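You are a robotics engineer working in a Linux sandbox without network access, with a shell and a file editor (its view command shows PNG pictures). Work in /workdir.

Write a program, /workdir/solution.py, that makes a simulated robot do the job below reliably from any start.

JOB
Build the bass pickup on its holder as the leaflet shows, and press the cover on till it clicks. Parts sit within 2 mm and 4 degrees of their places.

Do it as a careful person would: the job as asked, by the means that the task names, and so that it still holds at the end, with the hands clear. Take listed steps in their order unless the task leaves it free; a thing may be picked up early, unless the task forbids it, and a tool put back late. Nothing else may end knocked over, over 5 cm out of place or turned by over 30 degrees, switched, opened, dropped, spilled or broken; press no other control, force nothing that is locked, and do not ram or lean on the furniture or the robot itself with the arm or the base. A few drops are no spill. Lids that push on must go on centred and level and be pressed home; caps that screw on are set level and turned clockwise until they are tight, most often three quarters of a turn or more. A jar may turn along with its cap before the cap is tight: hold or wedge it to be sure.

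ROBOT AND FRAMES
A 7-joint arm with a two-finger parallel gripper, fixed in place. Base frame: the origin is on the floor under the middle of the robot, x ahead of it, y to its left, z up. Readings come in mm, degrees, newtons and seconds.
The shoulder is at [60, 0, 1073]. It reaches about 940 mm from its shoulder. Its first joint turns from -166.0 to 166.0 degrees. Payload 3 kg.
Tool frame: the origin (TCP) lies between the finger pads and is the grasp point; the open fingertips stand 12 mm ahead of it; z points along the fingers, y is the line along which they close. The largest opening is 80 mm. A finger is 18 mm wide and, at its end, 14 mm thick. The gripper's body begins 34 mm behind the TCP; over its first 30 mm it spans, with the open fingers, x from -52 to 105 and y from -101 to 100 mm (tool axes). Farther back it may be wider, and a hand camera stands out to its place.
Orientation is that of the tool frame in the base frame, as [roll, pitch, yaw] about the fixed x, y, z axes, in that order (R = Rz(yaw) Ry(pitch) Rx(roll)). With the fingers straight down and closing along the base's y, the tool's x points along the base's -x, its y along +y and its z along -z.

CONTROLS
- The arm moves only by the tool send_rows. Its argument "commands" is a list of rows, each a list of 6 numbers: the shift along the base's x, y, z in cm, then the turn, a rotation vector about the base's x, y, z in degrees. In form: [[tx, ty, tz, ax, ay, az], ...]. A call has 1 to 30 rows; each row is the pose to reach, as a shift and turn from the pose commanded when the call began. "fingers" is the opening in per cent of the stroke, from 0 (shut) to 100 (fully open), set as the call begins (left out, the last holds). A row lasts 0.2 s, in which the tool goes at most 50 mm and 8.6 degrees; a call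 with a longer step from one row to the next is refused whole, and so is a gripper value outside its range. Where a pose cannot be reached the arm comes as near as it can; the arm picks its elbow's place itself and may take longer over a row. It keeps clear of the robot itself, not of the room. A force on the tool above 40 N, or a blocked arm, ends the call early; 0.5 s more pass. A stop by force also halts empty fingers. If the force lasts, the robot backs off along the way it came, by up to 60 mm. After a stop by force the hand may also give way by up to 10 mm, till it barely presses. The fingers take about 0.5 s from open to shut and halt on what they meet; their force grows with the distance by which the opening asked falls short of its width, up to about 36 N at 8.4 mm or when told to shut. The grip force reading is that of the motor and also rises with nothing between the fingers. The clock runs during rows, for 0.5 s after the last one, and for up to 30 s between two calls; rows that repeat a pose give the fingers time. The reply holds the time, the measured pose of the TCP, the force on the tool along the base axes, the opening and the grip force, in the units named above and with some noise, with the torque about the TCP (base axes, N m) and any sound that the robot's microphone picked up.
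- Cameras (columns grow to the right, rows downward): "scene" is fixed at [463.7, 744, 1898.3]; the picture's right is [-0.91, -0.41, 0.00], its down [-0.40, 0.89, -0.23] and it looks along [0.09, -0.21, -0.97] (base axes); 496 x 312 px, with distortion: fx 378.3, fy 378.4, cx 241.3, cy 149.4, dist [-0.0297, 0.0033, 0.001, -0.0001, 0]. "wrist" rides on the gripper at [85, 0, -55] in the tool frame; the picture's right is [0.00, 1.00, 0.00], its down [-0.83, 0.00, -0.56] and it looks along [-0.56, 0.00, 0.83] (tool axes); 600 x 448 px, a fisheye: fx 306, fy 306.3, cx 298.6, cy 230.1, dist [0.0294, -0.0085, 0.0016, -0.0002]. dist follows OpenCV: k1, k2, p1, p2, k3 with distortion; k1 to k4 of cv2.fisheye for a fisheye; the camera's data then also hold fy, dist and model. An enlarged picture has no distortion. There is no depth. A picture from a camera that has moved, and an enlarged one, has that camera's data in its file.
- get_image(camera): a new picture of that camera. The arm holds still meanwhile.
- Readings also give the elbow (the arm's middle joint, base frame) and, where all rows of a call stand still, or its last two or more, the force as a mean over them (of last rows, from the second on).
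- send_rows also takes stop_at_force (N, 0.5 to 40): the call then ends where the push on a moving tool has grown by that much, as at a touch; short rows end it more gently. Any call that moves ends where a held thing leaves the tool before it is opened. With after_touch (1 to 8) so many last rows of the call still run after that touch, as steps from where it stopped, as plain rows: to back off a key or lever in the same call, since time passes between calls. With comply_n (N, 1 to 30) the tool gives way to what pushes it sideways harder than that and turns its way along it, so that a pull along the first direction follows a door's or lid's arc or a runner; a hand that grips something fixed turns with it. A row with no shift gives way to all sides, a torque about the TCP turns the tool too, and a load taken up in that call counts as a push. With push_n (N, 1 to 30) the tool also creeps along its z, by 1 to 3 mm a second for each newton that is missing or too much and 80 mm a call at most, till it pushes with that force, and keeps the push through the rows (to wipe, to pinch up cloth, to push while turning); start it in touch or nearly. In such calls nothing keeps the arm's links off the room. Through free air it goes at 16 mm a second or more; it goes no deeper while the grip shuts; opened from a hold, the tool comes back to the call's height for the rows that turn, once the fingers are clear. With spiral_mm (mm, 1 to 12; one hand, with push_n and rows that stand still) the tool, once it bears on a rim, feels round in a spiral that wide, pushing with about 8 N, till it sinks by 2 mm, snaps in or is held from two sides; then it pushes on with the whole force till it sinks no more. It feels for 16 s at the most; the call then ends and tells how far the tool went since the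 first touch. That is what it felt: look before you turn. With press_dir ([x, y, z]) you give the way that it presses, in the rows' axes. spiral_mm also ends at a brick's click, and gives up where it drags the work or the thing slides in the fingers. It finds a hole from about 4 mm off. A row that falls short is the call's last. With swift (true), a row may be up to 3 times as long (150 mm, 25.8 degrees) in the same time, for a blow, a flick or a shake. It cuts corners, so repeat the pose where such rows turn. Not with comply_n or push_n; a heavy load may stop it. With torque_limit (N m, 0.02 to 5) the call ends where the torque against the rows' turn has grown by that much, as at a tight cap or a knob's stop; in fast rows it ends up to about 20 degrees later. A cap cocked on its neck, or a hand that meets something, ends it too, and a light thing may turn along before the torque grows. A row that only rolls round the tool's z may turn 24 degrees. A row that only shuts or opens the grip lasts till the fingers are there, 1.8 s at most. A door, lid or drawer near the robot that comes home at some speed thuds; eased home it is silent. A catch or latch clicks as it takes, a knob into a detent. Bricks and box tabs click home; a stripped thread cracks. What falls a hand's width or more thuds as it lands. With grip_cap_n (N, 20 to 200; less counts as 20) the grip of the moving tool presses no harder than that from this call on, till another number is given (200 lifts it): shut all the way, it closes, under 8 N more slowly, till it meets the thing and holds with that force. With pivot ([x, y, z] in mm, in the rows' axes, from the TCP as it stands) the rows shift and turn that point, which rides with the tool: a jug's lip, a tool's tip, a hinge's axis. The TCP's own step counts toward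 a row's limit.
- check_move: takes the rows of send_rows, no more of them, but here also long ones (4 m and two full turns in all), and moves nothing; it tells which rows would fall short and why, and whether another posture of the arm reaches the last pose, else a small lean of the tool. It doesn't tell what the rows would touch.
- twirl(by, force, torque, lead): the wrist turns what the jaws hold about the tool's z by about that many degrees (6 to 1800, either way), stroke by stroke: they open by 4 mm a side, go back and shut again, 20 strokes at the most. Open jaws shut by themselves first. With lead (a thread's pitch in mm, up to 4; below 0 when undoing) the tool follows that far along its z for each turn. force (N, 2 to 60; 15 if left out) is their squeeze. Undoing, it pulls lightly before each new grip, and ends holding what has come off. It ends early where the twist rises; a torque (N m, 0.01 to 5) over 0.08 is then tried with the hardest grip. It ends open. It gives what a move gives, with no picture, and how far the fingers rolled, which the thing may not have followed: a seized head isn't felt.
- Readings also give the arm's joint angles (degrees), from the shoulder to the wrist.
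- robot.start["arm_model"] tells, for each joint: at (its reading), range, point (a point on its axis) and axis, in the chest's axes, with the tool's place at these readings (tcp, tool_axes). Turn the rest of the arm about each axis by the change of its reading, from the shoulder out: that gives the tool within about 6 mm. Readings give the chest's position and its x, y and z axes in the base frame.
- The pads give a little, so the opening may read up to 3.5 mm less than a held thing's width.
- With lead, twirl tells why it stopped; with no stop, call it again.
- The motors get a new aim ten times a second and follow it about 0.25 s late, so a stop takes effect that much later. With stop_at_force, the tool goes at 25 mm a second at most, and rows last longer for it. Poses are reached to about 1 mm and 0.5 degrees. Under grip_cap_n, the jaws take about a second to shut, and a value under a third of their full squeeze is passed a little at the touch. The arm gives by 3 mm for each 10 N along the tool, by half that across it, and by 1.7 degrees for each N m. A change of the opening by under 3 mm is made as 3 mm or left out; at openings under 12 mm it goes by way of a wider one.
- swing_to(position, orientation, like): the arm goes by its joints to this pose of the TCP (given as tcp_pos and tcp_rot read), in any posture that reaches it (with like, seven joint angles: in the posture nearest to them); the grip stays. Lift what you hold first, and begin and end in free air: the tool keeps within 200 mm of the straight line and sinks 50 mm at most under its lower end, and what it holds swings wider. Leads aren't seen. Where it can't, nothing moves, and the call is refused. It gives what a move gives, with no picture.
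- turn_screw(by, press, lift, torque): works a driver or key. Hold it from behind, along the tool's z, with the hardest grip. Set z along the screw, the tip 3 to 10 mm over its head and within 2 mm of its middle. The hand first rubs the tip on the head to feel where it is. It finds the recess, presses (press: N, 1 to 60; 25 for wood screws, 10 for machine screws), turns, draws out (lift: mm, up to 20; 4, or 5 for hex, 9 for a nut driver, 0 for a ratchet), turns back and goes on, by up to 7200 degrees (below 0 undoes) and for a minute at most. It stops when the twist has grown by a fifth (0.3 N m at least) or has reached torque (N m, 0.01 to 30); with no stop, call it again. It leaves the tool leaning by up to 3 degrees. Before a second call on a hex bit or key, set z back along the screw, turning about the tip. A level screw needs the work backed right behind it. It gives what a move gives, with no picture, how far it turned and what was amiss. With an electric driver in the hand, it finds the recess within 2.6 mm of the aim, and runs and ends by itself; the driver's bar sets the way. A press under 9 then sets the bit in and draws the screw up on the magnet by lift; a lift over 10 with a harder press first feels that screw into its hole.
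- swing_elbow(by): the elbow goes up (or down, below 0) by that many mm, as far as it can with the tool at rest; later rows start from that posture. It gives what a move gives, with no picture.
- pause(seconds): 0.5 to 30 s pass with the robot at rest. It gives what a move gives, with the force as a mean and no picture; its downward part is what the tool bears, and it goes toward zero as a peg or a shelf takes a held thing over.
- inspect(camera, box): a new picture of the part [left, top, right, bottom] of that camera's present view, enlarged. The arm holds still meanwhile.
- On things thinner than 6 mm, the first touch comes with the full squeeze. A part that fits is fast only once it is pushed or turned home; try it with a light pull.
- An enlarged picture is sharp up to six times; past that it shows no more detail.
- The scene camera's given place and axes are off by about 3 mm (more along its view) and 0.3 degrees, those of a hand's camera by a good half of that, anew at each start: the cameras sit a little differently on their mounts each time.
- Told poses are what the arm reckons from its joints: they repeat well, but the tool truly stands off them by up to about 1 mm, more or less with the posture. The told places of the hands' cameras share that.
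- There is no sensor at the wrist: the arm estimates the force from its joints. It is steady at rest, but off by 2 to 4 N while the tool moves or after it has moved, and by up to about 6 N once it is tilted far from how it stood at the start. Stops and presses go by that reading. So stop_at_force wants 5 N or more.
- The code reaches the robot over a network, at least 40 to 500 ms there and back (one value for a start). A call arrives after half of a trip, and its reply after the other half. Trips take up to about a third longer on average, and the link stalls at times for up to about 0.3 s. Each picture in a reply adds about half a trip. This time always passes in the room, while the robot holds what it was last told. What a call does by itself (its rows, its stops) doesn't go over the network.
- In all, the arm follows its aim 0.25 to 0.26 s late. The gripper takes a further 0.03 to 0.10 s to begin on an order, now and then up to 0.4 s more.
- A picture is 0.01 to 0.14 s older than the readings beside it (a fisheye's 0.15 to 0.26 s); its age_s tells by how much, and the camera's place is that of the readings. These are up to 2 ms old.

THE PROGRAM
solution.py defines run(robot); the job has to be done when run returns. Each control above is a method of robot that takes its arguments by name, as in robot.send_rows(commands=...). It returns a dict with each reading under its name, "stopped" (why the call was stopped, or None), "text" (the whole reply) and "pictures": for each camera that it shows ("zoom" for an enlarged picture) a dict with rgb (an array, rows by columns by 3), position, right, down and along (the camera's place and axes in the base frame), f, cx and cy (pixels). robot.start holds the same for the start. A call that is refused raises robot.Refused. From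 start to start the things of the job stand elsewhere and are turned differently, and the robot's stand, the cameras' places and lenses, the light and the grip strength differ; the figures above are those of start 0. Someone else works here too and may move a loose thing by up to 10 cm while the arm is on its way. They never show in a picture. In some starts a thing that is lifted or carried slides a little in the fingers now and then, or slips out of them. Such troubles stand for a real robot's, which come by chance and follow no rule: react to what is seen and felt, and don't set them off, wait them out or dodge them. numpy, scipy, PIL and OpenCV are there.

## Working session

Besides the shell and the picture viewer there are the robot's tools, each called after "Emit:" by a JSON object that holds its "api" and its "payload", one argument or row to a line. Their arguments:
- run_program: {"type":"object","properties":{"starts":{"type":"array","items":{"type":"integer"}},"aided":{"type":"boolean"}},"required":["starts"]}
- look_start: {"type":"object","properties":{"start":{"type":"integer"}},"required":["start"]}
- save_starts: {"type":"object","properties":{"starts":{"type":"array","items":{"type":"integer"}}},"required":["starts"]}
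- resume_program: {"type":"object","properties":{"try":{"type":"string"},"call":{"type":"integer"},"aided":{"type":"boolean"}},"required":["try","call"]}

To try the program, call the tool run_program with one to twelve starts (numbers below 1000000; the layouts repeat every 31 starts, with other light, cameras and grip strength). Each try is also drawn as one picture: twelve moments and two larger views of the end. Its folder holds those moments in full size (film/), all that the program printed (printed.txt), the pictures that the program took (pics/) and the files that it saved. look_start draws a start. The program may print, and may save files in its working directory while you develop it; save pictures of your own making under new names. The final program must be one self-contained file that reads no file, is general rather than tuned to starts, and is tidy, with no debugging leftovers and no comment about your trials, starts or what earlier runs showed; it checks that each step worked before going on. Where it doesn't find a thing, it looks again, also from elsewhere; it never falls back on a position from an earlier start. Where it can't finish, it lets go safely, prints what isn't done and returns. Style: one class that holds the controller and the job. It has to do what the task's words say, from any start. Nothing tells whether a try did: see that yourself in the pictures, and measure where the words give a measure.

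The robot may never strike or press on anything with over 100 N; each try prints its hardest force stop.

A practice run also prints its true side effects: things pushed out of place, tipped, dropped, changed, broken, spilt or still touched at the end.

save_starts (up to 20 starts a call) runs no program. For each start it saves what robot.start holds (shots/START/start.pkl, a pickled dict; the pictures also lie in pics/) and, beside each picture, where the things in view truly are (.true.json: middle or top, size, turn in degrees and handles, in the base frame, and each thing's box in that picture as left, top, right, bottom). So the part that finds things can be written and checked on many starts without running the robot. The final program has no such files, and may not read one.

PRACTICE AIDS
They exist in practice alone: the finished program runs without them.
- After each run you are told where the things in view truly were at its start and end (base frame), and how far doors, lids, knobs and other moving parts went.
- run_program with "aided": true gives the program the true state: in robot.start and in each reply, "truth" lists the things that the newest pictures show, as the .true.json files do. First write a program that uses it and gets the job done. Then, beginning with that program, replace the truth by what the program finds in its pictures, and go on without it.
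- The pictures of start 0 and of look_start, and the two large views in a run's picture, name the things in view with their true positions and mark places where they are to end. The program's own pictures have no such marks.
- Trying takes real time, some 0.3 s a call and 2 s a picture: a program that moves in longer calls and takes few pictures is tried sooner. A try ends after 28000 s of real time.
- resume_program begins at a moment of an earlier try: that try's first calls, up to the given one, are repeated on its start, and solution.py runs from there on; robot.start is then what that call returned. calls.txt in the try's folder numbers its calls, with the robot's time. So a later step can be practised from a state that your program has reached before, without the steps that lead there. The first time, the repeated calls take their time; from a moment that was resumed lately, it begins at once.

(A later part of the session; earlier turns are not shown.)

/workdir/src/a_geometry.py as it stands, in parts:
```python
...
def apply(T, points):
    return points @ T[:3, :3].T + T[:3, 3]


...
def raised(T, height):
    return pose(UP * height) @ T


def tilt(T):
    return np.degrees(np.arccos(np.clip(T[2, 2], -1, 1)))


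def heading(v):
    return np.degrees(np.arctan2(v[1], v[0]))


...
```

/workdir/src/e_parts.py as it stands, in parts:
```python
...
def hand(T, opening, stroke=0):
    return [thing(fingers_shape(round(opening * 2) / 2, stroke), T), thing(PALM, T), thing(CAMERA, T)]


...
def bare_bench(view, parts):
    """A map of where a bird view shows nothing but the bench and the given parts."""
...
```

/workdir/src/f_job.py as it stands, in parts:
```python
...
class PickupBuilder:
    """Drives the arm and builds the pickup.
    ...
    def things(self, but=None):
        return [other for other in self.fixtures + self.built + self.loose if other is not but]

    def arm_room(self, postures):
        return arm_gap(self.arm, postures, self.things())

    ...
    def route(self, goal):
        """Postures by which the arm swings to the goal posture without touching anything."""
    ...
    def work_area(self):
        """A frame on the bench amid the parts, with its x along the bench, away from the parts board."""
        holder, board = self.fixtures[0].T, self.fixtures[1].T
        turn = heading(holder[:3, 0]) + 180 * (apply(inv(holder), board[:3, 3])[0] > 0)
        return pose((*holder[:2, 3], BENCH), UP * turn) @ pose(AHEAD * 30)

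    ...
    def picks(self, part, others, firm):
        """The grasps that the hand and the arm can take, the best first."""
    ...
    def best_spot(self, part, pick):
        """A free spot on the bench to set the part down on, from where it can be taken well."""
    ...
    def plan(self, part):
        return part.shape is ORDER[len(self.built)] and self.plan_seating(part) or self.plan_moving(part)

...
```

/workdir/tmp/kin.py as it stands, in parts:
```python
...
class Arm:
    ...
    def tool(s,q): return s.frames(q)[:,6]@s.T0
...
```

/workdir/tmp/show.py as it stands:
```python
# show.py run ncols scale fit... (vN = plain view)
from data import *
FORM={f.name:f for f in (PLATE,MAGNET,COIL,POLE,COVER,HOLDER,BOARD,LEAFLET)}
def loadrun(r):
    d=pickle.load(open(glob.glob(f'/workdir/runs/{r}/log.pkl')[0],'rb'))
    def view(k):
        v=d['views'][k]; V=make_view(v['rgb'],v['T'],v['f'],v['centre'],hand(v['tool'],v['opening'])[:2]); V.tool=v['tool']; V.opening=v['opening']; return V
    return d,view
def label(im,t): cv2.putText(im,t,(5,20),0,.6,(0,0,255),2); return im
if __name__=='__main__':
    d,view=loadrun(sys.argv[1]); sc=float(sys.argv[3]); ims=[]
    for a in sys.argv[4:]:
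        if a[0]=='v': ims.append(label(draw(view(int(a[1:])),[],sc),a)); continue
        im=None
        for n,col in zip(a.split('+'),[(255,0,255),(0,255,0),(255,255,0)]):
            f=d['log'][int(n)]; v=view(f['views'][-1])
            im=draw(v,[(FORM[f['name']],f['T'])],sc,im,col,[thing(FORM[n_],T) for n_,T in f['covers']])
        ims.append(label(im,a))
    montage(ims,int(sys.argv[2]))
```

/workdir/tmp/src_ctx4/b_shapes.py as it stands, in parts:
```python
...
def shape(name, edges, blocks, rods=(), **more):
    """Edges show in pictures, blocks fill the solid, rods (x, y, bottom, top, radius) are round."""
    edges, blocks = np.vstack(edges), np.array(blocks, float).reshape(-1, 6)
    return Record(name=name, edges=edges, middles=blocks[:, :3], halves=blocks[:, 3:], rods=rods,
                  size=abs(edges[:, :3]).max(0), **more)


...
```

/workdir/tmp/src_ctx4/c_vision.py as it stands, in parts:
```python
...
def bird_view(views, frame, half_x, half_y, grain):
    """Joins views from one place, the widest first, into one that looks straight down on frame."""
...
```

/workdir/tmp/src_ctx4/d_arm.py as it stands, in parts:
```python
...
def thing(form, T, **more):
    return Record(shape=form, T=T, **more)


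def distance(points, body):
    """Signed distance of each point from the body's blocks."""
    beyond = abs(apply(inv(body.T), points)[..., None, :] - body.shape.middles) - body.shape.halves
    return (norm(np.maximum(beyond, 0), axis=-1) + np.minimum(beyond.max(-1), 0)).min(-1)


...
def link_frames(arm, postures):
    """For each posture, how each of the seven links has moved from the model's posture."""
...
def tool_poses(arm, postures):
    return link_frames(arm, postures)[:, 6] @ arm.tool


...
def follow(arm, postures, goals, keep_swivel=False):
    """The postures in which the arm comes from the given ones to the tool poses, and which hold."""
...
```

```bash
cd /workdir/tmp && cat >> show.py <<'E'
def restore(d,k):
    st=d['states'][k]
    class R: Refused=RuntimeError; start=d['start']
    B=PickupBuilder(R); mk=lambda L:[thing(FORM[n],T,eye=e,score=1) for n,T,e in L]
    B.fixtures,B.built,B.loose,B.joints=mk(st['fixtures']),mk(st['built']),mk(st['loose']),st['joints']; B.tool=B.aim=tool_poses(B.arm,B.joints)[0]; return B
def nearest(B,q,bodies):
    c=np.einsum("nkij,kj->nki",link_frames(B.arm,q)[:,B.arm.links,:3],B.arm.centres)[0]
    D=np.array([distance(c,b)-B.arm.radii for b in bodies]); i,k=np.unravel_index(D.argmin(),D.shape)
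    return f'{bodies[i].shape.name} ball{k} link{B.arm.links[k]} {D.min():.0f} at {c[k].round()}'
E
python - <<'E'
from show import *
np.set_printoptions(precision=0,suppress=True,linewidth=200)
d,view=loadrun('020_start104'); B=restore(d,17); print(d['states'][17]['time'],B.joints)
way=[B.joints,[84,6,-49,104,-26,68,-124],[75,87,-83,53,47,54,-127],[74,86,-79,54,41,52,-125],[101,80,-78,96,47,38,-135],[101,77,-78,96,47,40,-135],[73,28,-55,64,43,94,102]]
for a,b in zip(way,way[1:]):
    for q in np.linspace(a,b,6)[1:]:
        T=tool_poses(B.arm,q)[0]; print(q,T[:3,3],nearest(B,q,B.built),'hand %.0f'%min(gap(h,B.built,60) for h in hand(T,80)))
    print()
E
```

```text
372.2 [ 72.  27. -53.  64.  41.  94. 103.]
[ 74.  23. -52.  72.  28.  89.  57.] [ 577.  410. 1247.] pole piece ball25 link6 396 at [ 578.  386. 1373.] hand 60
[ 77.  19. -51.  80.  14.  84.  12.] [ 587.  369. 1223.] pole piece ball26 link6 370 at [ 567.  403. 1351.] hand 60
[ 79.  14. -51.  88.   1.  78. -33.] [ 591.  334. 1201.] pole piece ball26 link6 350 at [ 537.  367. 1319.] hand 60
[ 82.  10. -50.  96. -13.  73. -79.] [ 592.  309. 1181.] pole piece ball25 link6 344 at [ 560.  341. 1302.] hand 60
[  84.    6.  -49.  104.  -26.   68. -124.] [ 588.  295. 1163.] pole piece ball24 link6 296 at [ 553.  375. 1265.] hand 60

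[  82.   22.  -56.   94.  -11.   65. -125.] [ 643.  309. 1147.] pole piece ball24 link6 285 at [ 614.  389. 1251.] hand 60
[  80.   38.  -63.   84.    3.   62. -125.] [ 692.  335. 1134.] pole piece ball17 link4 259 at [ 504.  428. 1248.] hand 60
[  79.   55.  -69.   73.   18.   60. -126.] [ 730.  381. 1111.] pole piece ball17 link4 203 at [ 529.  474. 1200.] hand 60
[  77.   71.  -76.   63.   32.   57. -126.] [ 749.  445. 1057.] pole piece ball17 link4 126 at [ 534.  524. 1126.] hand 60
[  75.   87.  -83.   53.   47.   54. -127.] [743. 514. 958.] coil ball17 link4 33 at [ 517.  565. 1016.] hand 60

[  75.   87.  -82.   53.   46.   54. -127.] [745. 510. 955.] coil ball17 link4 28 at [ 519.  562. 1013.] hand 60
[  75.   87.  -81.   53.   45.   53. -126.] [747. 507. 952.] coil ball17 link4 24 at [ 521.  559. 1010.] hand 60
[  74.   86.  -81.   54.   43.   53. -126.] [748. 503. 949.] pole piece ball17 link4 20 at [ 523.  556. 1006.] hand 60
[  74.   86.  -80.   54.   42.   52. -125.] [750. 500. 947.] pole piece ball17 link4 15 at [ 524.  553. 1003.] hand 60
[  74.   86.  -79.   54.   41.   52. -125.] [752. 497. 944.] pole piece ball17 link4 11 at [526. 551. 999.] hand 60

[  79.   85.  -79.   62.   42.   49. -127.] [735. 494. 946.] pole piece ball17 link4 13 at [ 510.  550. 1001.] hand 60
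[  85.   84.  -79.   71.   43.   46. -129.] [716. 487. 947.] pole piece ball17 link4 10 at [ 492.  547. 1002.] hand 60
[  90.   82.  -78.   79.   45.   44. -131.] [695. 476. 947.] pole piece ball17 link4 8 at [ 471.  540. 1000.] hand 46
[  96.   81.  -78.   88.   46.   41. -133.] [672. 462. 946.] coil ball17 link4 10 at [449. 530. 998.] hand 31
[ 101.   80.  -78.   96.   47.   38. -135.] [647. 444. 943.] coil ball17 link4 18 at [425. 516. 995.] hand 19

[ 101.   79.  -78.   96.   47.   38. -135.] [646. 444. 945.] coil ball17 link4 22 at [425. 516. 999.] hand 21
[ 101.   79.  -78.   96.   47.   39. -135.] [645. 444. 948.] coil ball17 link4 25 at [ 425.  517. 1004.] hand 22
[ 101.   78.  -78.   96.   47.   39. -135.] [645. 445. 950.] coil ball17 link4 29 at [ 425.  518. 1008.] hand 24
[ 101.   78.  -78.   96.   47.   40. -135.] [644. 445. 952.] coil ball17 link4 33 at [ 425.  519. 1013.] hand 26
[ 101.   77.  -78.   96.   47.   40. -135.] [643. 445. 954.] coil ball17 link4 37 at [ 425.  519. 1017.] hand 27

[ 95.  67. -73.  90.  46.  51. -88.] [635. 462. 959.] pole piece ball26 link6 66 at [ 541.  469. 1054.] hand 32
[ 90.  57. -69.  83.  45.  62. -40.] [622. 482. 997.] pole piece ball26 link6 114 at [ 553.  507. 1109.] hand 33
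[ 84.  48. -64.  77.  45.  72.   7.] [ 608.  493. 1067.] pole piece ball26 link6 203 at [ 582.  521. 1196.] hand 60
[ 79.  38. -60.  70.  44.  83.  55.] [ 589.  487. 1163.] pole piece ball24 link6 296 at [ 568.  425. 1280.] hand 60
[ 73.  28. -55.  64.  43.  94. 102.] [ 562.  456. 1274.] pole piece ball25 link6 409 at [ 573.  412. 1394.] hand 60
```

```bash
cd /workdir/tmp && python - <<'E'
from show import *
np.set_printoptions(precision=0,suppress=True,linewidth=200)
d,view=loadrun('020_start121'); B=restore(d,4); print(B.fixtures[2].T[:3,3],heading(B.fixtures[2].T[:3,0]))
for k in (0,12,13,14,15):
    print(k,d['views'][k]['time'],[(t['centre'],t['yaw'],t['tilt']) for t in d['views'][k]['truth'] or [] if t['name']=='leaflet'])
q=np.array([73,56,-23,43,7,97,-40.]); print(nearest(B,q,B.fixtures), apply(inv(B.fixtures[2].T),tool_poses(B.arm,q)[0][:3,3]))
c=np.einsum("nkij,kj->nki",link_frames(B.arm,q)[:,B.arm.links,:3],B.arm.centres)[0]; print(np.c_[apply(inv(B.fixtures[2].T),c),distance(c,B.fixtures[2])-B.arm.radii][5:21])
v=[view(k) for k in range(4,8)] if 0 else None
views=[view(k) for k in range(3,7)]; bird=bird_view(views,B.work_area(),330,180,.5); B.bare=Record(view=bird,mask=bare_bench(bird,B.loose))
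p=[p for p in B.loose if p.shape is MAGNET][0]; pick=B.plan(p); p.T,p.pick,p.in_hand=pick.T,pick,inv(pick.grasp); B.held=p; B.loose=[x for x in B.loose if x is not p]; B.opening=63
B.joints=follow(B.arm,[pick.posture],[raised(pick.tool,55)])[0][0]; pl=B.best_spot(p,pick); print(B.joints,pl.posture,B.arm_room(pl.posture),pl.cost,pl.tool[:3,3]); print(B.route(pl.posture))
d,view=loadrun('020_start106')
last=None
for k,v in enumerate(d['views']):
    t=[(t['centre'],t['yaw'],t['tilt']) for t in v['truth'] or [] if t['name']=='leaflet']
    if t and (last is None or norm(np.subtract(t[0][0],last))>2): print(k,v['time'],t); last=t[0][0]
E
```

```text
[457. 456. 900.] 179.9153991911716
0 9.0 [([455.0, 358.0, 1033.0], 180.0, 0)]
12 83.4 [([455.0, 358.0, 1033.0], 180.0, 0)]
13 92.3 [([455.0, 358.0, 1033.0], 180.0, 0)]
14 110.9 [([464.0, 370.0, 1033.0], 175.0, 0)]
15 126.0 [([464.0, 370.0, 1033.0], 175.0, 0)]
leaflet ball3 link2 8 at [ 227.  254. 1205.] [ 31.   2. 205.]
[[293. 326.  -3.  29.]
 [324. 306.   6.  58.]
 [283. 383. -50.  57.]
 [290. 329.  53.  43.]
 [250. 349. 106.  63.]
 [228. 328. 133.  79.]
 [216. 303. 163. 110.]
 [226. 270. 198. 155.]
 [228. 241. 230. 195.]
 [216. 220. 256. 221.]
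 [201. 200. 281. 244.]
 [183. 182. 304. 262.]
 [157. 160. 334. 284.]
 [119. 179. 319. 267.]
 [ 86. 196. 305. 253.]
 [ 66. 168. 333. 286.]]
[ 100.   20.  -41.  115.    4.   45. -118.] [ 91.  69. -68.  76.  89.  50. -49.] [48.] 5.85375522760833 [589. 635. 916.]
[[ 91.  69. -68.  76.  89.  50. -49.]]
14 92.4 [([407.0, 370.0, 1033.0], 179.0, 0)]
49 449.5 [([414.0, 372.0, 1033.0], 179.0, 0)]
```

```bash
cd /workdir/tmp && python - <<'E'
from show import *
np.set_printoptions(precision=0,suppress=True,linewidth=200)
d,view=loadrun('020_start121'); B=restore(d,4)
views=[view(k) for k in range(3,7)]; bird=bird_view(views,B.work_area(),330,180,.5); B.bare=Record(view=bird,mask=bare_bench(bird,B.loose))
p=[p for p in B.loose if p.shape is MAGNET][0]; B.joints=np.array([100,27,-42,109,11,46,59.]); pick=B.plan(p); print(pick.posture,pick.tool[:3,3]); p.T,p.pick,p.in_hand=pick.T,pick,inv(pick.grasp); B.held=p; B.loose=[x for x in B.loose if x is not p]; B.opening=63
B.joints=follow(B.arm,[pick.posture],[raised(pick.tool,55)])[0][0]; pl=B.best_spot(p,pick); print(B.joints,pl.posture,B.arm_room(pl.posture),pl.cost,pl.tool[:3,3]); print(B.route(pl.posture))
d,view=loadrun('020_start106')
print([(k,v['time']) for k,v in enumerate(d['views'][:15])])
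print([(k,t['centre']) for k,v in enumerate(d['views'][:16]) for t in v['truth'] or [] if t['name']=='leaflet'])
E
grep -E 'fixtures|swing|sent|stop' ../runs/020_start106/log.txt | awk '$1<93 || ($1>404 && $1<450)' | cut -c1-170
```

```text
[  99.   22.  -40.  115.    5.   44. -118.] [371. 529. 915.]
[ 100.   20.  -41.  115.    4.   45. -118.] [ 91.  69. -68.  76.  89.  50. -49.] [48.] 5.85375522760833 [589. 635. 916.]
[[ 91.  69. -68.  76.  89.  50. -49.]]
[(0, 6.3), (1, 8.0), (2, 9.6), (3, 23.0), (4, 24.5), (5, 26.0), (6, 27.5), (7, 36.1), (8, 43.9), (9, 52.8), (10, 57.4), (11, 69.5), (12, 74.9), (13, 82.7), (14, 92.4)]
[(14, [407.0, 370.0, 1033.0]), (15, [407.0, 370.0, 1033.0])]
5   swing [399.9 524.5 1308.6 h135.0 t160.0] [50 15  0 67 20 97 98] off [-2.  3.] room [50. 50.]
10 fixtures ['[414.4 611.8 900.1 h0.0 t0.0]', '[258.0 619.0 900.2 h-174.5 t0.0]', '[407.9 468.1 900.0 h178.6 t60.0]'] [ 82.9  -1.4 -54.8]
22   swing [430.5 554.3 1270.2 h75.0 t160.0] [   7   14   55   84   -6   68 -194] off [ 1. -1.] room [50. 50.]
35   swing [278.6 634.4 973.0 h-16.6 t170.0] [ 73  27   0  96 -12  58 -84] off [-3.  4.] room [50. 50.]
52   swing [393.3 584.1 966.0 h-0.0 t170.0] [  62   25    0  101  -12   50 -111] off [-2.  3.] room [50. 50.]
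74   swing [307.9 547.9 954.2 h-88.7 t170.0] [ 67  21   0 106  -5  62 -22] off [ 1. -1.] room [50. 50.]
91   swing [410.2 584.7 962.5 h-0.1 t170.0] [  61   27    0   99  -11   50 -112] off [-3.  3.] room [50. 50.]
407   swing [595.8 638.6 1031.9 h60.0 t160.0] [  38   49   20   58  -14   55 -185] off [-1.  2.] room [39. 38.]
428   swing [548.1 486.2 1033.8 h27.8 t155.0] [  95   28  -53  107   11   35 -164] off [-4.  5.] room [43. 41.]
430   swing [622.1 630.5 959.9 h24.0 t132.9] [  95   84  -78   73   73   34 -174] off [-1.  4.] room [12.  8.]
431   swing [622.1 630.5 959.9 h24.0 t132.9] [  95   84  -78   73   73   34 -174] off [-1.  4.] room [12.  7.]
435    sent [  0.   0. -25.] err [-0.9  0.4  4.9] q [  94   82  -72   73   68   28 -172] room 4 F [-0.3 -2.3  9.2]
439    sent [-52.7 -60.2   0. ] err [-0.3  0.2 -0.6] q [ 107   74  -69   95   76   21 -185] room 26 F [-0.4 -1.2 -0.8]
443   swing [569.9 570.4 1019.9 h24.0 t133.0] [ 108   62  -71   97   60   23 -179] off [-0.  1.] room [50. 50.]
445   swing [543.8 526.9 1008.5 h24.4 t166.4] [  81   32  -39   95   24   48 -171] off [-4.  5.] room [50. 50.]
448   swing [430.8 554.6 1270.2 h74.9 t160.0] [   7   14   55   84   -6   68 -194] off [ 1. -1.] room [50. 50.]
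```

```bash
cd /workdir/tmp && python - <<'E'
from show import *
np.set_printoptions(precision=0,suppress=True,linewidth=200)
d,view=loadrun('020_start121'); B=restore(d,4)
views=[view(k) for k in range(3,7)]; bird=bird_view(views,B.work_area(),330,180,.5); B.bare=Record(view=bird,mask=bare_bench(bird,B.loose))
p=[p for p in B.loose if p.shape is MAGNET][0]; B.joints=np.array([100,27,-42,109,11,46,59.]); pick=next(k for k in B.picks(p,B.things(but=p),False) if abs(heading(k.tool[:3,0])-176.5)<2 and abs(tilt(k.tool)-169)<1.5 and abs(k.tool[0,3]-370.8)<1); print(pick.posture,pick.tool[:3,3]); p.T,p.pick,p.in_hand=pick.T,pick,inv(pick.grasp); B.held=p; B.loose=[x for x in B.loose if x is not p]; B.opening=63
B.joints=follow(B.arm,[pick.posture],[raised(pick.tool,55)])[0][0]; pl=B.best_spot(p,pick); print(B.joints,pl.posture,B.arm_room(pl.posture),pl.cost,pl.tool[:3,3]); print(B.route(pl.posture))
d,view=loadrun('020_start106'); B=restore(d,-3)
for q in ([91,33,-48,107,11,35,-164],[94,84,-74,73,71,34,-174],[94,82,-72,73,68,28,-172],[100,78,-71,84,72,25,-178]):
    c=np.einsum("nkij,kj->nki",link_frames(B.arm,q)[:,B.arm.links,:3],B.arm.centres)[0]; D=distance(c,B.fixtures[2])-B.arm.radii
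    print(q,[(k,round(D[k]),apply(inv(B.fixtures[2].T),c[k]).round()) for k in np.argsort(D)[:3]],nearest(B,q,B.built))
print(B.arm.points,B.arm.at)
E
```

```text
[ 99.  22. -40. 115.   5.  44.  62.] [371. 529. 915.]Traceback (most recent call last):
  File "<stdin>", line 6, in <module>
AttributeError: 'NoneType' object has no attribute 'posture'
```

```bash
cd /workdir/tmp && python - <<'E'
from show import *
np.set_printoptions(precision=0,suppress=True,linewidth=200)
d,view=loadrun('020_start106'); B=restore(d,-3)
print([t for t in d['views'][49]['truth'] if t['name']=='leaflet'])
for q in ([91,33,-48,107,11,35,-164],[94,84,-74,73,71,34,-174],[94,82,-72,73,68,28,-172],[100,78,-71,84,72,25,-178]):
    c=np.einsum("nkij,kj->nki",link_frames(B.arm,q)[:,B.arm.links,:3],B.arm.centres)[0]; D=distance(c,B.fixtures[2])-B.arm.radii
    print(q,[(int(k),round(D[k]),apply(inv(B.fixtures[2].T),c[k]).round()) for k in np.argsort(D)[:3]],nearest(B,q,B.built))
print([(k,v['time'],t['centre'],t['yaw']) for k,v in enumerate(d['views']) for t in v['truth'] or [] if t['name']=='leaflet' and 40<k<56])
E
grep -E 'swing|sent|stop|drag' ../runs/020_start106/log.txt | awk '($1>350 && $1<404)' | cut -c1-170;  ls ../runs/020_start106/film
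```

```text
[{'name': 'leaflet', 'centre': [414.0, 372.0, 1033.0], 'size': [420.0, 193.0, 265.0], 'yaw': 179.0, 'tilt': 0, 'foot_top_z': [900.0, 1165.0]}]
[91, 33, -48, 107, 11, 35, -164] [(19, 28, array([ -1., 229.,  80.])), (26, 39, array([-104.,  178.,   85.])), (18, 47, array([ 25., 206.,  99.]))] coil ball24 link6 115 at [ 478.  522. 1082.]
[94, 84, -74, 73, 71, 34, -174] [(9, 3, array([243., 177.,  51.])), (10, 4, array([208., 161.,  60.])), (3, 5, array([271., 286., -17.]))] pole piece ball17 link4 -2 at [399. 616. 998.]
[94, 82, -72, 73, 68, 28, -172] [(3, 4, array([269., 293., -15.])), (9, 8, array([244., 186.,  56.])), (10, 9, array([210., 169.,  65.]))] pole piece ball17 link4 2 at [ 393.  619. 1002.]
[100, 78, -71, 84, 72, 25, -178] [(10, 18, array([235., 186.,  70.])), (9, 30, array([271., 203.,  63.])), (11, 31, array([204., 163.,  84.]))] pole piece ball17 link4 15 at [ 376.  602. 1014.]
[(41, 330.5, [407.0, 370.0, 1033.0], 179.0), (42, 351.1, [407.0, 370.0, 1033.0], 179.0), (43, 356.8, [407.0, 370.0, 1033.0], 179.0), (44, 398.7, [407.0, 370.0, 1033.0], 179.0), (45, 400.2, [407.0, 370.0, 1033.0], 179.0), (46, 401.7, [407.0, 370.0, 1033.0], 179.0), (47, 403.3, [407.0, 370.0, 1033.0], 179.0), (48, 408.4, [407.0, 370.0, 1033.0], 179.0), (49, 449.5, [414.0, 372.0, 1033.0], 179.0), (50, 451.0, [414.0, 372.0, 1033.0], 179.0), (51, 452.5, [414.0, 372.0, 1033.0], 179.0), (52, 454.1, [414.0, 372.0, 1033.0], 179.0), (53, 459.7, [414.0, 372.0, 1033.0], 179.0), (54, 502.4, [414.0, 372.0, 1033.0], 179.0), (55, 503.9, [414.0, 372.0, 1033.0], 179.0)]
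356   swing [577.3 658.6 1031.9 h40.0 t160.0] [  42   51   20   55  -23   57 -159] off [ 1. -1.] room [36. 33.]
357 !! drag cover [ -17.  -118.8    0. ] p 47
376   swing [535.9 490.4 1063.6 h4.2 t147.3] [ 102   35  -61   97   -1   55 -130] off [-3.  4.] room [50. 50.]
379   swing [570.0 660.0 953.5 h-3.0 t132.9] [  95   89  -87   59   50   57 -127] off [0. 4.] room [20. 16.]
380   swing [570.0 660.0 953.5 h-3.0 t132.9] [  95   89  -87   59   50   57 -127] off [0. 4.] room [20. 16.]
382    sent [  0.   0. -20.] err [ 0.  -0.1  0. ] q [  94   86  -79   60   40   53 -123] room 10 F [-0.1 -1.6  2.2]
388    sent [ -17.  -118.8    0. ] err [-0.3  0.4 -0.2] q [ 112   78  -76   98   47   35 -138] room 21 F [ 0.5 -0.7  0.7]
393   swing [553.6 540.8 1178.6 h-2.9 t132.9] [ 111   47  -78   89    9   49 -129] off [-1.  3.] room [50. 50.]
398   swing [430.8 554.6 1270.2 h74.9 t160.0] [   7   14   55   84   -6   68 -194] off [ 1. -1.] room [50. 50.]
00_0s.png
01_35s.png
02_57s.png
03_87s.png
04_110s.png
05_138s.png
06_175s.png
07_228s.png
08_286s.png
09_398s.png
10_505s.png
11_620s.png
```

```bash
cd /workdir/runs; for s in 106 120 105 100 93 99; do echo == $s; grep -E 'drag|rest (cove|coil)|feel left' 020_start$s/log.txt | grep -B1 -A3 drag | cut -c1-95 | grep -v '^--'; done | head -70
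```

```text
== 106
357  fit#50 rest cove v[43] 0.56 [621.8 697.8 898.8 h23.8 t0.0] d [ 0.2 -0.1 -1.3  0.   0.1  0.
357 !! drag cover [ -17.  -118.8    0. ] p 47
382   feel left 0.0 F [-0.1 -1.6  2.2]
388   feel left -0.2 F [ 0.5 -0.7  0.7]
408  fit#51 rest cove v[48] 0.55 [624.6 689.8 899.3 h32.8 t0.0] d [-0.3 -0.7 -0.8  0.   0.   0.
408 !! drag cover [-52.7 -60.2   0. ] p 47
435   feel left 4.9 F [-0.3 -2.3  9.2]
439   feel left -0.6 F [-0.4 -1.2 -0.8]
460  fit#52 rest cove v[53] 0.54 [620.2 688.9 899.1 h34.2 t0.0] d [-0.2 -0.1 -1.   0.   0.1 -0.
460 !! drag cover [-76.9 -92.1   0. ] p 47
486   feel left 4.8 F [ 0.6 -1.9  8. ]
492   feel left 0.3 F [-0.2 -1.2 -0.4]
512  fit#53 rest cove v[58] 0.56 [603.1 692.4 898.7 h52.1 t0.0] d [-0.6  0.9 -1.3  0.1  0.   0.
512 !! drag cover [-73.6 -94.8   0. ] p 35
545   feel left 4.9 F [ 0.6 -2.4  8.3]
551   feel left 4.8 F [3.1 1.5 8.4]
572  fit#54 rest cove v[63] 0.48 [536.0 607.7 899.1 h47.7 t0.1] d [-0.9  0.4 -1.   0.1  0.1  0.
== 120
196  fit#22 rest coil v[26] 0.59 [728.9 490.8 901.6 h102.3 t0.0] d [-0.9 -1.7  1.6  0.  -0.1  0
196 !! drag coil [-85.9 -83.8   0. ] p 35
220   feel left -0.2 F [1.  3.2 2. ]
225   feel left -0.3 F [1.2 3.7 2.6]
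248  fit#23 rest coil v[31] 0.61 [666.9 459.2 899.4 h62.1 t0.1] d [ 1.4  1.5 -0.6  0.2 -0.   0.
618  fit#67 rest cove v[73] 0.57 [768.9 596.7 899.0 h145.0 t0.2] d [-0.2 -1.7 -1.   0.  -0.1  0
618 !! drag cover [-79.9   4.2   0. ] p 60
647   feel left 4.4 F [ 1.1  0.5 10.7]
651   feel left 4.4 F [ 2.6 -1.2 10.1]
671  fit#68 rest cove v[78] 0.65 [702.9 598.0 899.2 h147.8 t0.0] d [ 0.1 -1.7 -0.8 -0.   0.  -0
671 !! drag cover [ -64.  -101.5    0. ] p 47
696   feel left -0.8 F [2.1 3.3 1.5]
701   feel left -0.0 F [2.2 4.6 1.6]
724  fit#69 rest cove v[83] 0.56 [640.6 497.3 899.0 h151.9 t0.0] d [ 0.9 -0.9 -1.   0.   0.   0
== 105
66   feel left 1.5 F [-1.  -0.7  4.7]
96 !! drag magnet [  10.8 -119.5    0. ] p 20
121   feel left 2.8 F [-0.3  1.3  6.8]
127   feel left 2.5 F [-1.2  1.9  4.1]
153   feel left -0.7 F [ 0.6 -0.8  1.5]
389  fit#51 rest cove v[52] 0.78 [678.1 557.0 898.6 h127.6 t0.0] d [-0.2  0.1 -1.4 -0.   0.  -0
389 !! drag cover [-95.1 -73.2   0. ] p 35
418   feel left -0.2 F [-0.6  1.5  1. ]
424   feel left -0.4 F [ 0.9  0.5 -1.3]
444  fit#52 rest cove v[57] 0.55 [658.3 522.1 899.2 h173.0 t0.1] d [-1.   0.2 -0.8 -0.   0.   0
== 100
416  fit#51 rest cove v[43] 0.58 [499.7 360.2 898.8 h167.5 t0.0] d [-0.8 -0.4 -1.3 -0.   0.  -0
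416 !! drag cover [-78.1  17.3   0. ] p 0
442   feel left 5.2 F [-2.9 -0.6 12.2]
444   feel left 5.4 F [ 1.  -0.5 -0.8]
465  fit#52 rest cove v[48] 0.51 [476.4 366.6 899.2 h167.4 t0.1] d [-0.8 -0.4 -0.8 -0.   0.  -0
== 93
107  fit#14 rest coil v[17] 0.57 [712.5 399.1 901.3 h175.0 t0.0] d [-1.1  0.4  1.3  0.  -0.1 -0
107 !! drag coil [-63.9  48.2   0. ] p 20
125   feel left 3.8 F [-1.6  0.5  8. ]
129   feel left 3.5 F [ 0.4 -1.3  8.6]
146  fit#15 rest coil v[22] 0.61 [653.8 444.7 900.1 h173.0 t0.1] d [-0.1 -0.6  0.   0.1  0.1 -0
== 99
104   feel left 0.9 F [ 0.8 -0.8  1.8]
116 !! drag magnet [-20.3 -77.4   0. ] p 0
139   feel left 0.6 F [1.7 0.1 1.8]
143   feel left -0.1 F [-0.5  0.6  1.4]
197   feel left 0.2 F [0.8 0.8 0.9]
286  fit#29 rest coil v[34] 0.58 [619.2 540.8 901.0 h142.0 t0.0] d [-1.1 -1.4  1.  -0.1  0.   0
286 !! drag coil [-112.7  -41.1    0. ] p 20
308   feel left 0.0 F [-0.6 -1.2  0.5]
314   feel left 0.0 F [-1.1 -0.6  0.9]
335  fit#30 rest coil v[39] 0.57 [588.1 510.9 900.9 h4.2 t0.0] d [ 0.9  0.1  0.8  0.  -0.  -0.1
335 !! drag coil [-117.4   24.6    0. ] p 0
358   feel left 3.8 F [-2.7 -1.4  8. ]
363   feel left 3.6 F [ 1.2 -0.9  7.7]
```

```bash
cd /workdir; ls; wc -l src/*.py; cat src/a_geometry.py src/b_shapes.py
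```

```text
pics
runs
shots
solution.py
src
start0
tmp
   68 src/a_geometry.py
  165 src/b_shapes.py
  217 src/c_vision.py
  119 src/d_arm.py
  219 src/e_parts.py
  656 src/f_job.py
 1444 total
"""Builds a bass pickup on its holder: baseplate, magnet, coil, four pole pieces, cover.

Units are mm, degrees and newtons. A pose is a 4 x 4 matrix in the robot's base frame.
"""
import re
from contextlib import suppress
from functools import cache
from heapq import heappop, heappush
from itertools import cycle, islice, product
from types import SimpleNamespace as Record

import cv2
import numpy as np
from numpy.linalg import inv, norm
from scipy.spatial.transform import Rotation

BENCH = 900.0
AHEAD, LEFT, UP = np.eye(3)
SIDES = (1, -1)


# ---------------------------------------------------------------- geometry

def unit(v):
    return v / np.maximum(norm(v, axis=-1, keepdims=True), 1e-12)


def pose(place=(0, 0, 0), turn=(0, 0, 0)):
    """The pose with this place and this rotation vector."""
    T = np.eye(4)
    T[:3, :3] = Rotation.from_rotvec(turn, degrees=True).as_matrix()
    T[:3, 3] = place
    return T


def apply(T, points):
    return points @ T[:3, :3].T + T[:3, 3]


def nudged(T, step):
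    """T shifted by step[:3] and turned about its own origin by step[3:], in base axes."""
    moved = pose(turn=step[3:]) @ T
    moved[:3, 3] = T[:3, 3] + step[:3]
    return moved


def step_between(A, B):
    """The step with which nudged(A, step) is B."""
    turn = Rotation.from_matrix(B[:3, :3] @ A[:3, :3].T).as_rotvec(degrees=True)
    return np.r_[B[:3, 3] - A[:3, 3], turn]


def raised(T, height):
    return pose(UP * height) @ T


def tilt(T):
    return np.degrees(np.arccos(np.clip(T[2, 2], -1, 1)))


def heading(v):
    return np.degrees(np.arctan2(v[1], v[0]))


def levelled(T):
    return pose(T[:3, 3], UP * heading(T[:3, 0]))


# ---------------------------------------------------------------- shapes
# An edge is a row of sample points: place, direction, and the normals of its two faces.
# A shape has its origin in the middle of its underside and its length along x.

def line(a, b, normal, other_normal, step=2.0):
    a, b = np.array(a, float), np.array(b, float)
    count = max(2, round(norm(b - a) / step))
    places = a + (np.arange(count)[:, None] + 0.5) / count * (b - a)
    return np.c_[places, np.tile(np.r_[unit(b - a), normal, other_normal], (count, 1))]


def arc(centre, radius, up=1, out=1, span=(0, 360), step=1.5):
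    first, last = np.radians(span)
    count = max(2, round((last - first) * radius / step))
    angles = first + (last - first) * (np.arange(count) + 0.5) / count
    spokes = np.c_[np.cos(angles), np.sin(angles), 0 * angles]
    return np.c_[centre + radius * spokes, np.cross(UP, spokes),
                 np.tile(UP * up, (count, 1)), spokes * out]


def rim(centre, hx, hy, radius=0.4, up=1, step=2.0):
    """The edge round a level rectangle with rounded corners."""
    x, y, edges = hx - radius, hy - radius, []
    for s in SIDES:
        if x > 1:
            edges.append(line((-x, s * hy, 0), (x, s * hy, 0), UP * up, LEFT * s, step))
        if y > 1:
            edges.append(line((s * hx, -y, 0), (s * hx, y, 0), UP * up, AHEAD * s, step))
    if radius > 2:
        for k, corner in enumerate([(x, y, 0), (-x, y, 0), (-x, -y, 0), (x, -y, 0)]):
            edges.append(arc(corner, radius, up, span=(90 * k, 90 * k + 90), step=step))
    return np.vstack(edges) + np.r_[centre, np.zeros(9)]


def block(x, y, hx, hy, bottom, top):
    return x, y, (bottom + top) / 2, hx, hy, (top - bottom) / 2


def shape(name, edges, blocks, rods=(), **more):
    """Edges show in pictures, blocks fill the solid, rods (x, y, bottom, top, radius) are round."""
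    edges, blocks = np.vstack(edges), np.array(blocks, float).reshape(-1, 6)
    return Record(name=name, edges=edges, middles=blocks[:, :3], halves=blocks[:, 3:], rods=rods,
                  size=abs(edges[:, :3]).max(0), **more)


def middle(form, T):
    return apply(T, UP * form.size[2] / 2)


def plate_shape():
    edges, blocks = [], [block(0, 0, 44.5, 16.5, 0, 2), block(0, 0, 56.5, 5, 0, 2)]
    for z, up in ((2, 1), (0, -1)):
        body, ears = rim((0, 0, z), 46.4, 16.5, 6.5, up), rim((0, 0, z), 58, 6.5, 5.4, up)
        edges += [body[abs(body[:, 1]) > 7.3], ears[abs(ears[:, 0]) > 47.4]]
    for s in SIDES:
        edges += [arc((s * 52, 0, 2), 2.15, out=-1, step=0.8), arc((s * 39, 0, 16.2), 0.67, step=0.8)]
        blocks.append(block(s * 39, 0, 1.2, 1.2, 2, 15.5))
        for x, y, hx, hy in ((33.35, 0, 0.75, 4), (21.8, 7.7, 5, 0.75), (21.8, -7.7, 5, 0.75)):
            edges.append(rim((s * x, y, 6.1), hx, hy, step=1.2))
            blocks.append(block(s * x, y, hx, hy, 2, 5.8))
    return shape("baseplate", edges, blocks, [(s * 39, 0, 2, 13, 1.5) for s in SIDES])


def magnet_shape():
    edges = [rim((0, 0, 6), 32, 6.25), rim((0, 0, 0), 32, 6.25, up=-1)]
    edges += [line((32 * s, -6, z), (32 * s, 6, z), UP * up, AHEAD * s, 1) for s in SIDES for z, up in ((6, 1), (0, -1))]
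    edges += [line((32 * s, 6.25 * t, 0), (32 * s, 6.25 * t, 6), AHEAD * s, LEFT * t, 1.5)
              for s, t in product(SIDES, SIDES)]
    return shape("magnet", edges, [block(0, 0, 32, 6.25, 0, 6)])


def coil_shape():
    edges = [rim((0, 0, z), 43, 12.5, 9.4, up) for z, up in ((13.5, 1), (12.6, -1), (0, -1))]
    edges += [arc((x, 0, 13.5), 5.05, out=-1) for x in POLE_PLACES]
    edges += [arc((s * 39, 0, 13.5), 1.97, out=-1, step=1) for s in SIDES]
    blocks = [block(0, 0, hx, hy, 0, 13.8) for hx, hy in ((34, 12.5), (40, 9.5), (43, 4))]
    return shape("coil", edges, blocks)


def pole_shape():
    edges = []
    for up, end in ((1, 19.05), (-1, 0)):
        face, waist = arc((0, 0, end), 4.05, up, step=0.8), arc((0, 0, end - up * 1.1), 4.74, up, step=0.9)
        face[:, 9:] = 0.85 * face[:, 9:] + 0.53 * face[:, 6:9]
        waist[:, 6:9] = 0.85 * waist[:, 9:] + 0.53 * waist[:, 6:9]
        edges += [face, waist]
    blocks = [block(0, 0, hx, hy, 0, 19.05) for hx, hy in ((3.7, 2), (2, 3.7))]
    return shape("pole piece", edges, blocks, [(0, 0, 1.1, 18, 4.74)])


def cover_shape():
    edges = [rim((0, 0, 23.4), 45.4, 14.8, 5.95), rim((0, 0, 22.8), 46, 15.4, 6.55),
             rim((0, 0, 0), 46, 15.4, 6.55, up=-1)]
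    edges += [arc((x, 0, 23.4), 5.2, out=-1) for x in POLE_PLACES]
    return shape("cover", edges, [block(0, 0, 41, 15.4, 0, 22.8), block(0, 0, 46, 10.5, 0, 22.8)])


def holder_shape():
    edges = [rim((0, 0, 21.3), 70, 36, 1.5, step=3), rim((0, 0, 0), 70, 36, 1.5, up=-1, step=3)]
    blocks = [block(0, 0, 70, 36, -20, 21.3)]
    for s in SIDES:
        tab = rim((0, s * 47, 3), 11.2, 11.2)
        edges += [tab[abs(tab[:, 1]) > 37], arc((s * 52, 0, 29.7), 0.58, step=0.4)]
        blocks += [block(0, s * 47, 11.2, 11.2, -20, 3), block(0, s * 47, 3.5, 3.5, -20, 6),
                   block(s * 52, 0, 1.2, 1.2, 21, 29)]
    return shape("holder", edges, blocks, [(s * 52, 0, 22.5, 26, 1.6) for s in SIDES])


def board_shape():
    slabs = [(0, 45, 105, 9), (67, 36, 32, 17), (-5.5, 40, 5, 17), (-65.5, 40, 5, 17)]
    edges = [rim((0, y, top), hx, hy, step=3) for y, hx, hy, top in slabs]
    return shape("parts board", edges, [block(0, y, hx, hy, -20, top) for y, hx, hy, top in slabs])


def leaflet_shape():
    """A leaning sheet in its own plane, y up its face: border, grid and the darkest drawings."""
    edges = [rim((0, 155, 0), 210, 152, step=12), rim((151, 68.5, 0), 45, 23.5, step=6)]
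    edges += [line((-202, y, 0), (202, y, 0), UP, UP, 16) for y in (143, 276)]
    edges += [line((x, 10, 0), (x, 276, 0), UP, UP, 16) for x in (-101, 0, 101)]
    for centre in ((-151.5, 208, 0), (50.5, 74, 0)):
        corners = np.add(centre, [(-45, 2, 0), (-21, 26, 0), (45, -1, 0), (21, -26, 0)])
        edges += [line(a, b, UP, UP, 6) for a, b in zip(corners, np.roll(corners, 1, 0))]
    return shape("leaflet", edges, [block(0, 155, 211, 153, -8, 0), block(0, 100, 200, 100, -170, 0)])


def solid(name, blocks, step):
    """A shape made of blocks alone."""
    edges = []
    for row in blocks:
        centre, half = np.array(row[:3]), np.array(row[3:])
        for axis, s, t in product(range(3), SIDES, SIDES):
            ends = centre + half * np.roll([(-1, s, t), (1, s, t)], axis, 1)
            edges += [line(*ends, UP, UP, step), np.c_[ends, np.zeros((2, 9))]]
    return shape(name, edges, blocks)


@cache
def fingers_shape(opening, stroke=0):
    """Both fingers in the tool's frame, with the room they sweep in closing by stroke."""
    steps = ((8.8, -stroke / 2, 14.3, -6, 12), (10, 9, 20, -15, -6), (11, 11, 26, -37, -15))
    return solid("fingers", [block(0, s * (opening + inner + outer) / 2, hx, (outer - inner) / 2, back, front)
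                             for s in SIDES for hx, inner, outer, back, front in steps], 4)


def pads_shape(opening):
    """The edges of the finger pads that the wrist camera sees."""
    ends = [((8.8, 9.27, -4.5), (8.8, 9.27, 7)), ((7, 8.25, -5.67), (-7, 8.25, -5.67)),
            ((6.56, 1, 11.2), (6.76, 9, 11.2)), ((-8.7, 0.7, -5.67), (-8.7, 7.5, -5.67)),
            ((8.8, 0.7, -5.67), (8.8, 9, -5.67)), ((8.8, -0.15, -5), (8.8, -0.15, 0)),
            ((-8.7, -0.15, -5), (-8.7, -0.15, 0))]
    edges = [line(*(np.array(pair) + LEFT * opening / 2) * (1, s, 1), AHEAD, AHEAD, 0.6)
             for pair in ends for s in SIDES]
    return shape("pads", edges, [block(0, 0, 0, 0, 0, 0)])


POLE_PLACES = (-28.5, -9.5, 9.5, 28.5)
PLATE, MAGNET, COIL, POLE, COVER = plate_shape(), magnet_shape(), coil_shape(), pole_shape(), cover_shape()
HOLDER, BOARD, LEAFLET = holder_shape(), board_shape(), leaflet_shape()
PALM = solid("palm", [block(0, 0, 21, 101, -46, -35), block(0, 0, 31, 103, -105, -46),
                      block(-27, 0, 27, 15, -85, -43)], 12)
CAMERA = solid("camera", [block(83, 0, 15, 14, -80, -51), block(103, 0, 5, 14, -80, -60),
                          block(55, 0, 30, 8, -100, -72)], 12)
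LEAN = pose(turn=(60, 0, 0))
```

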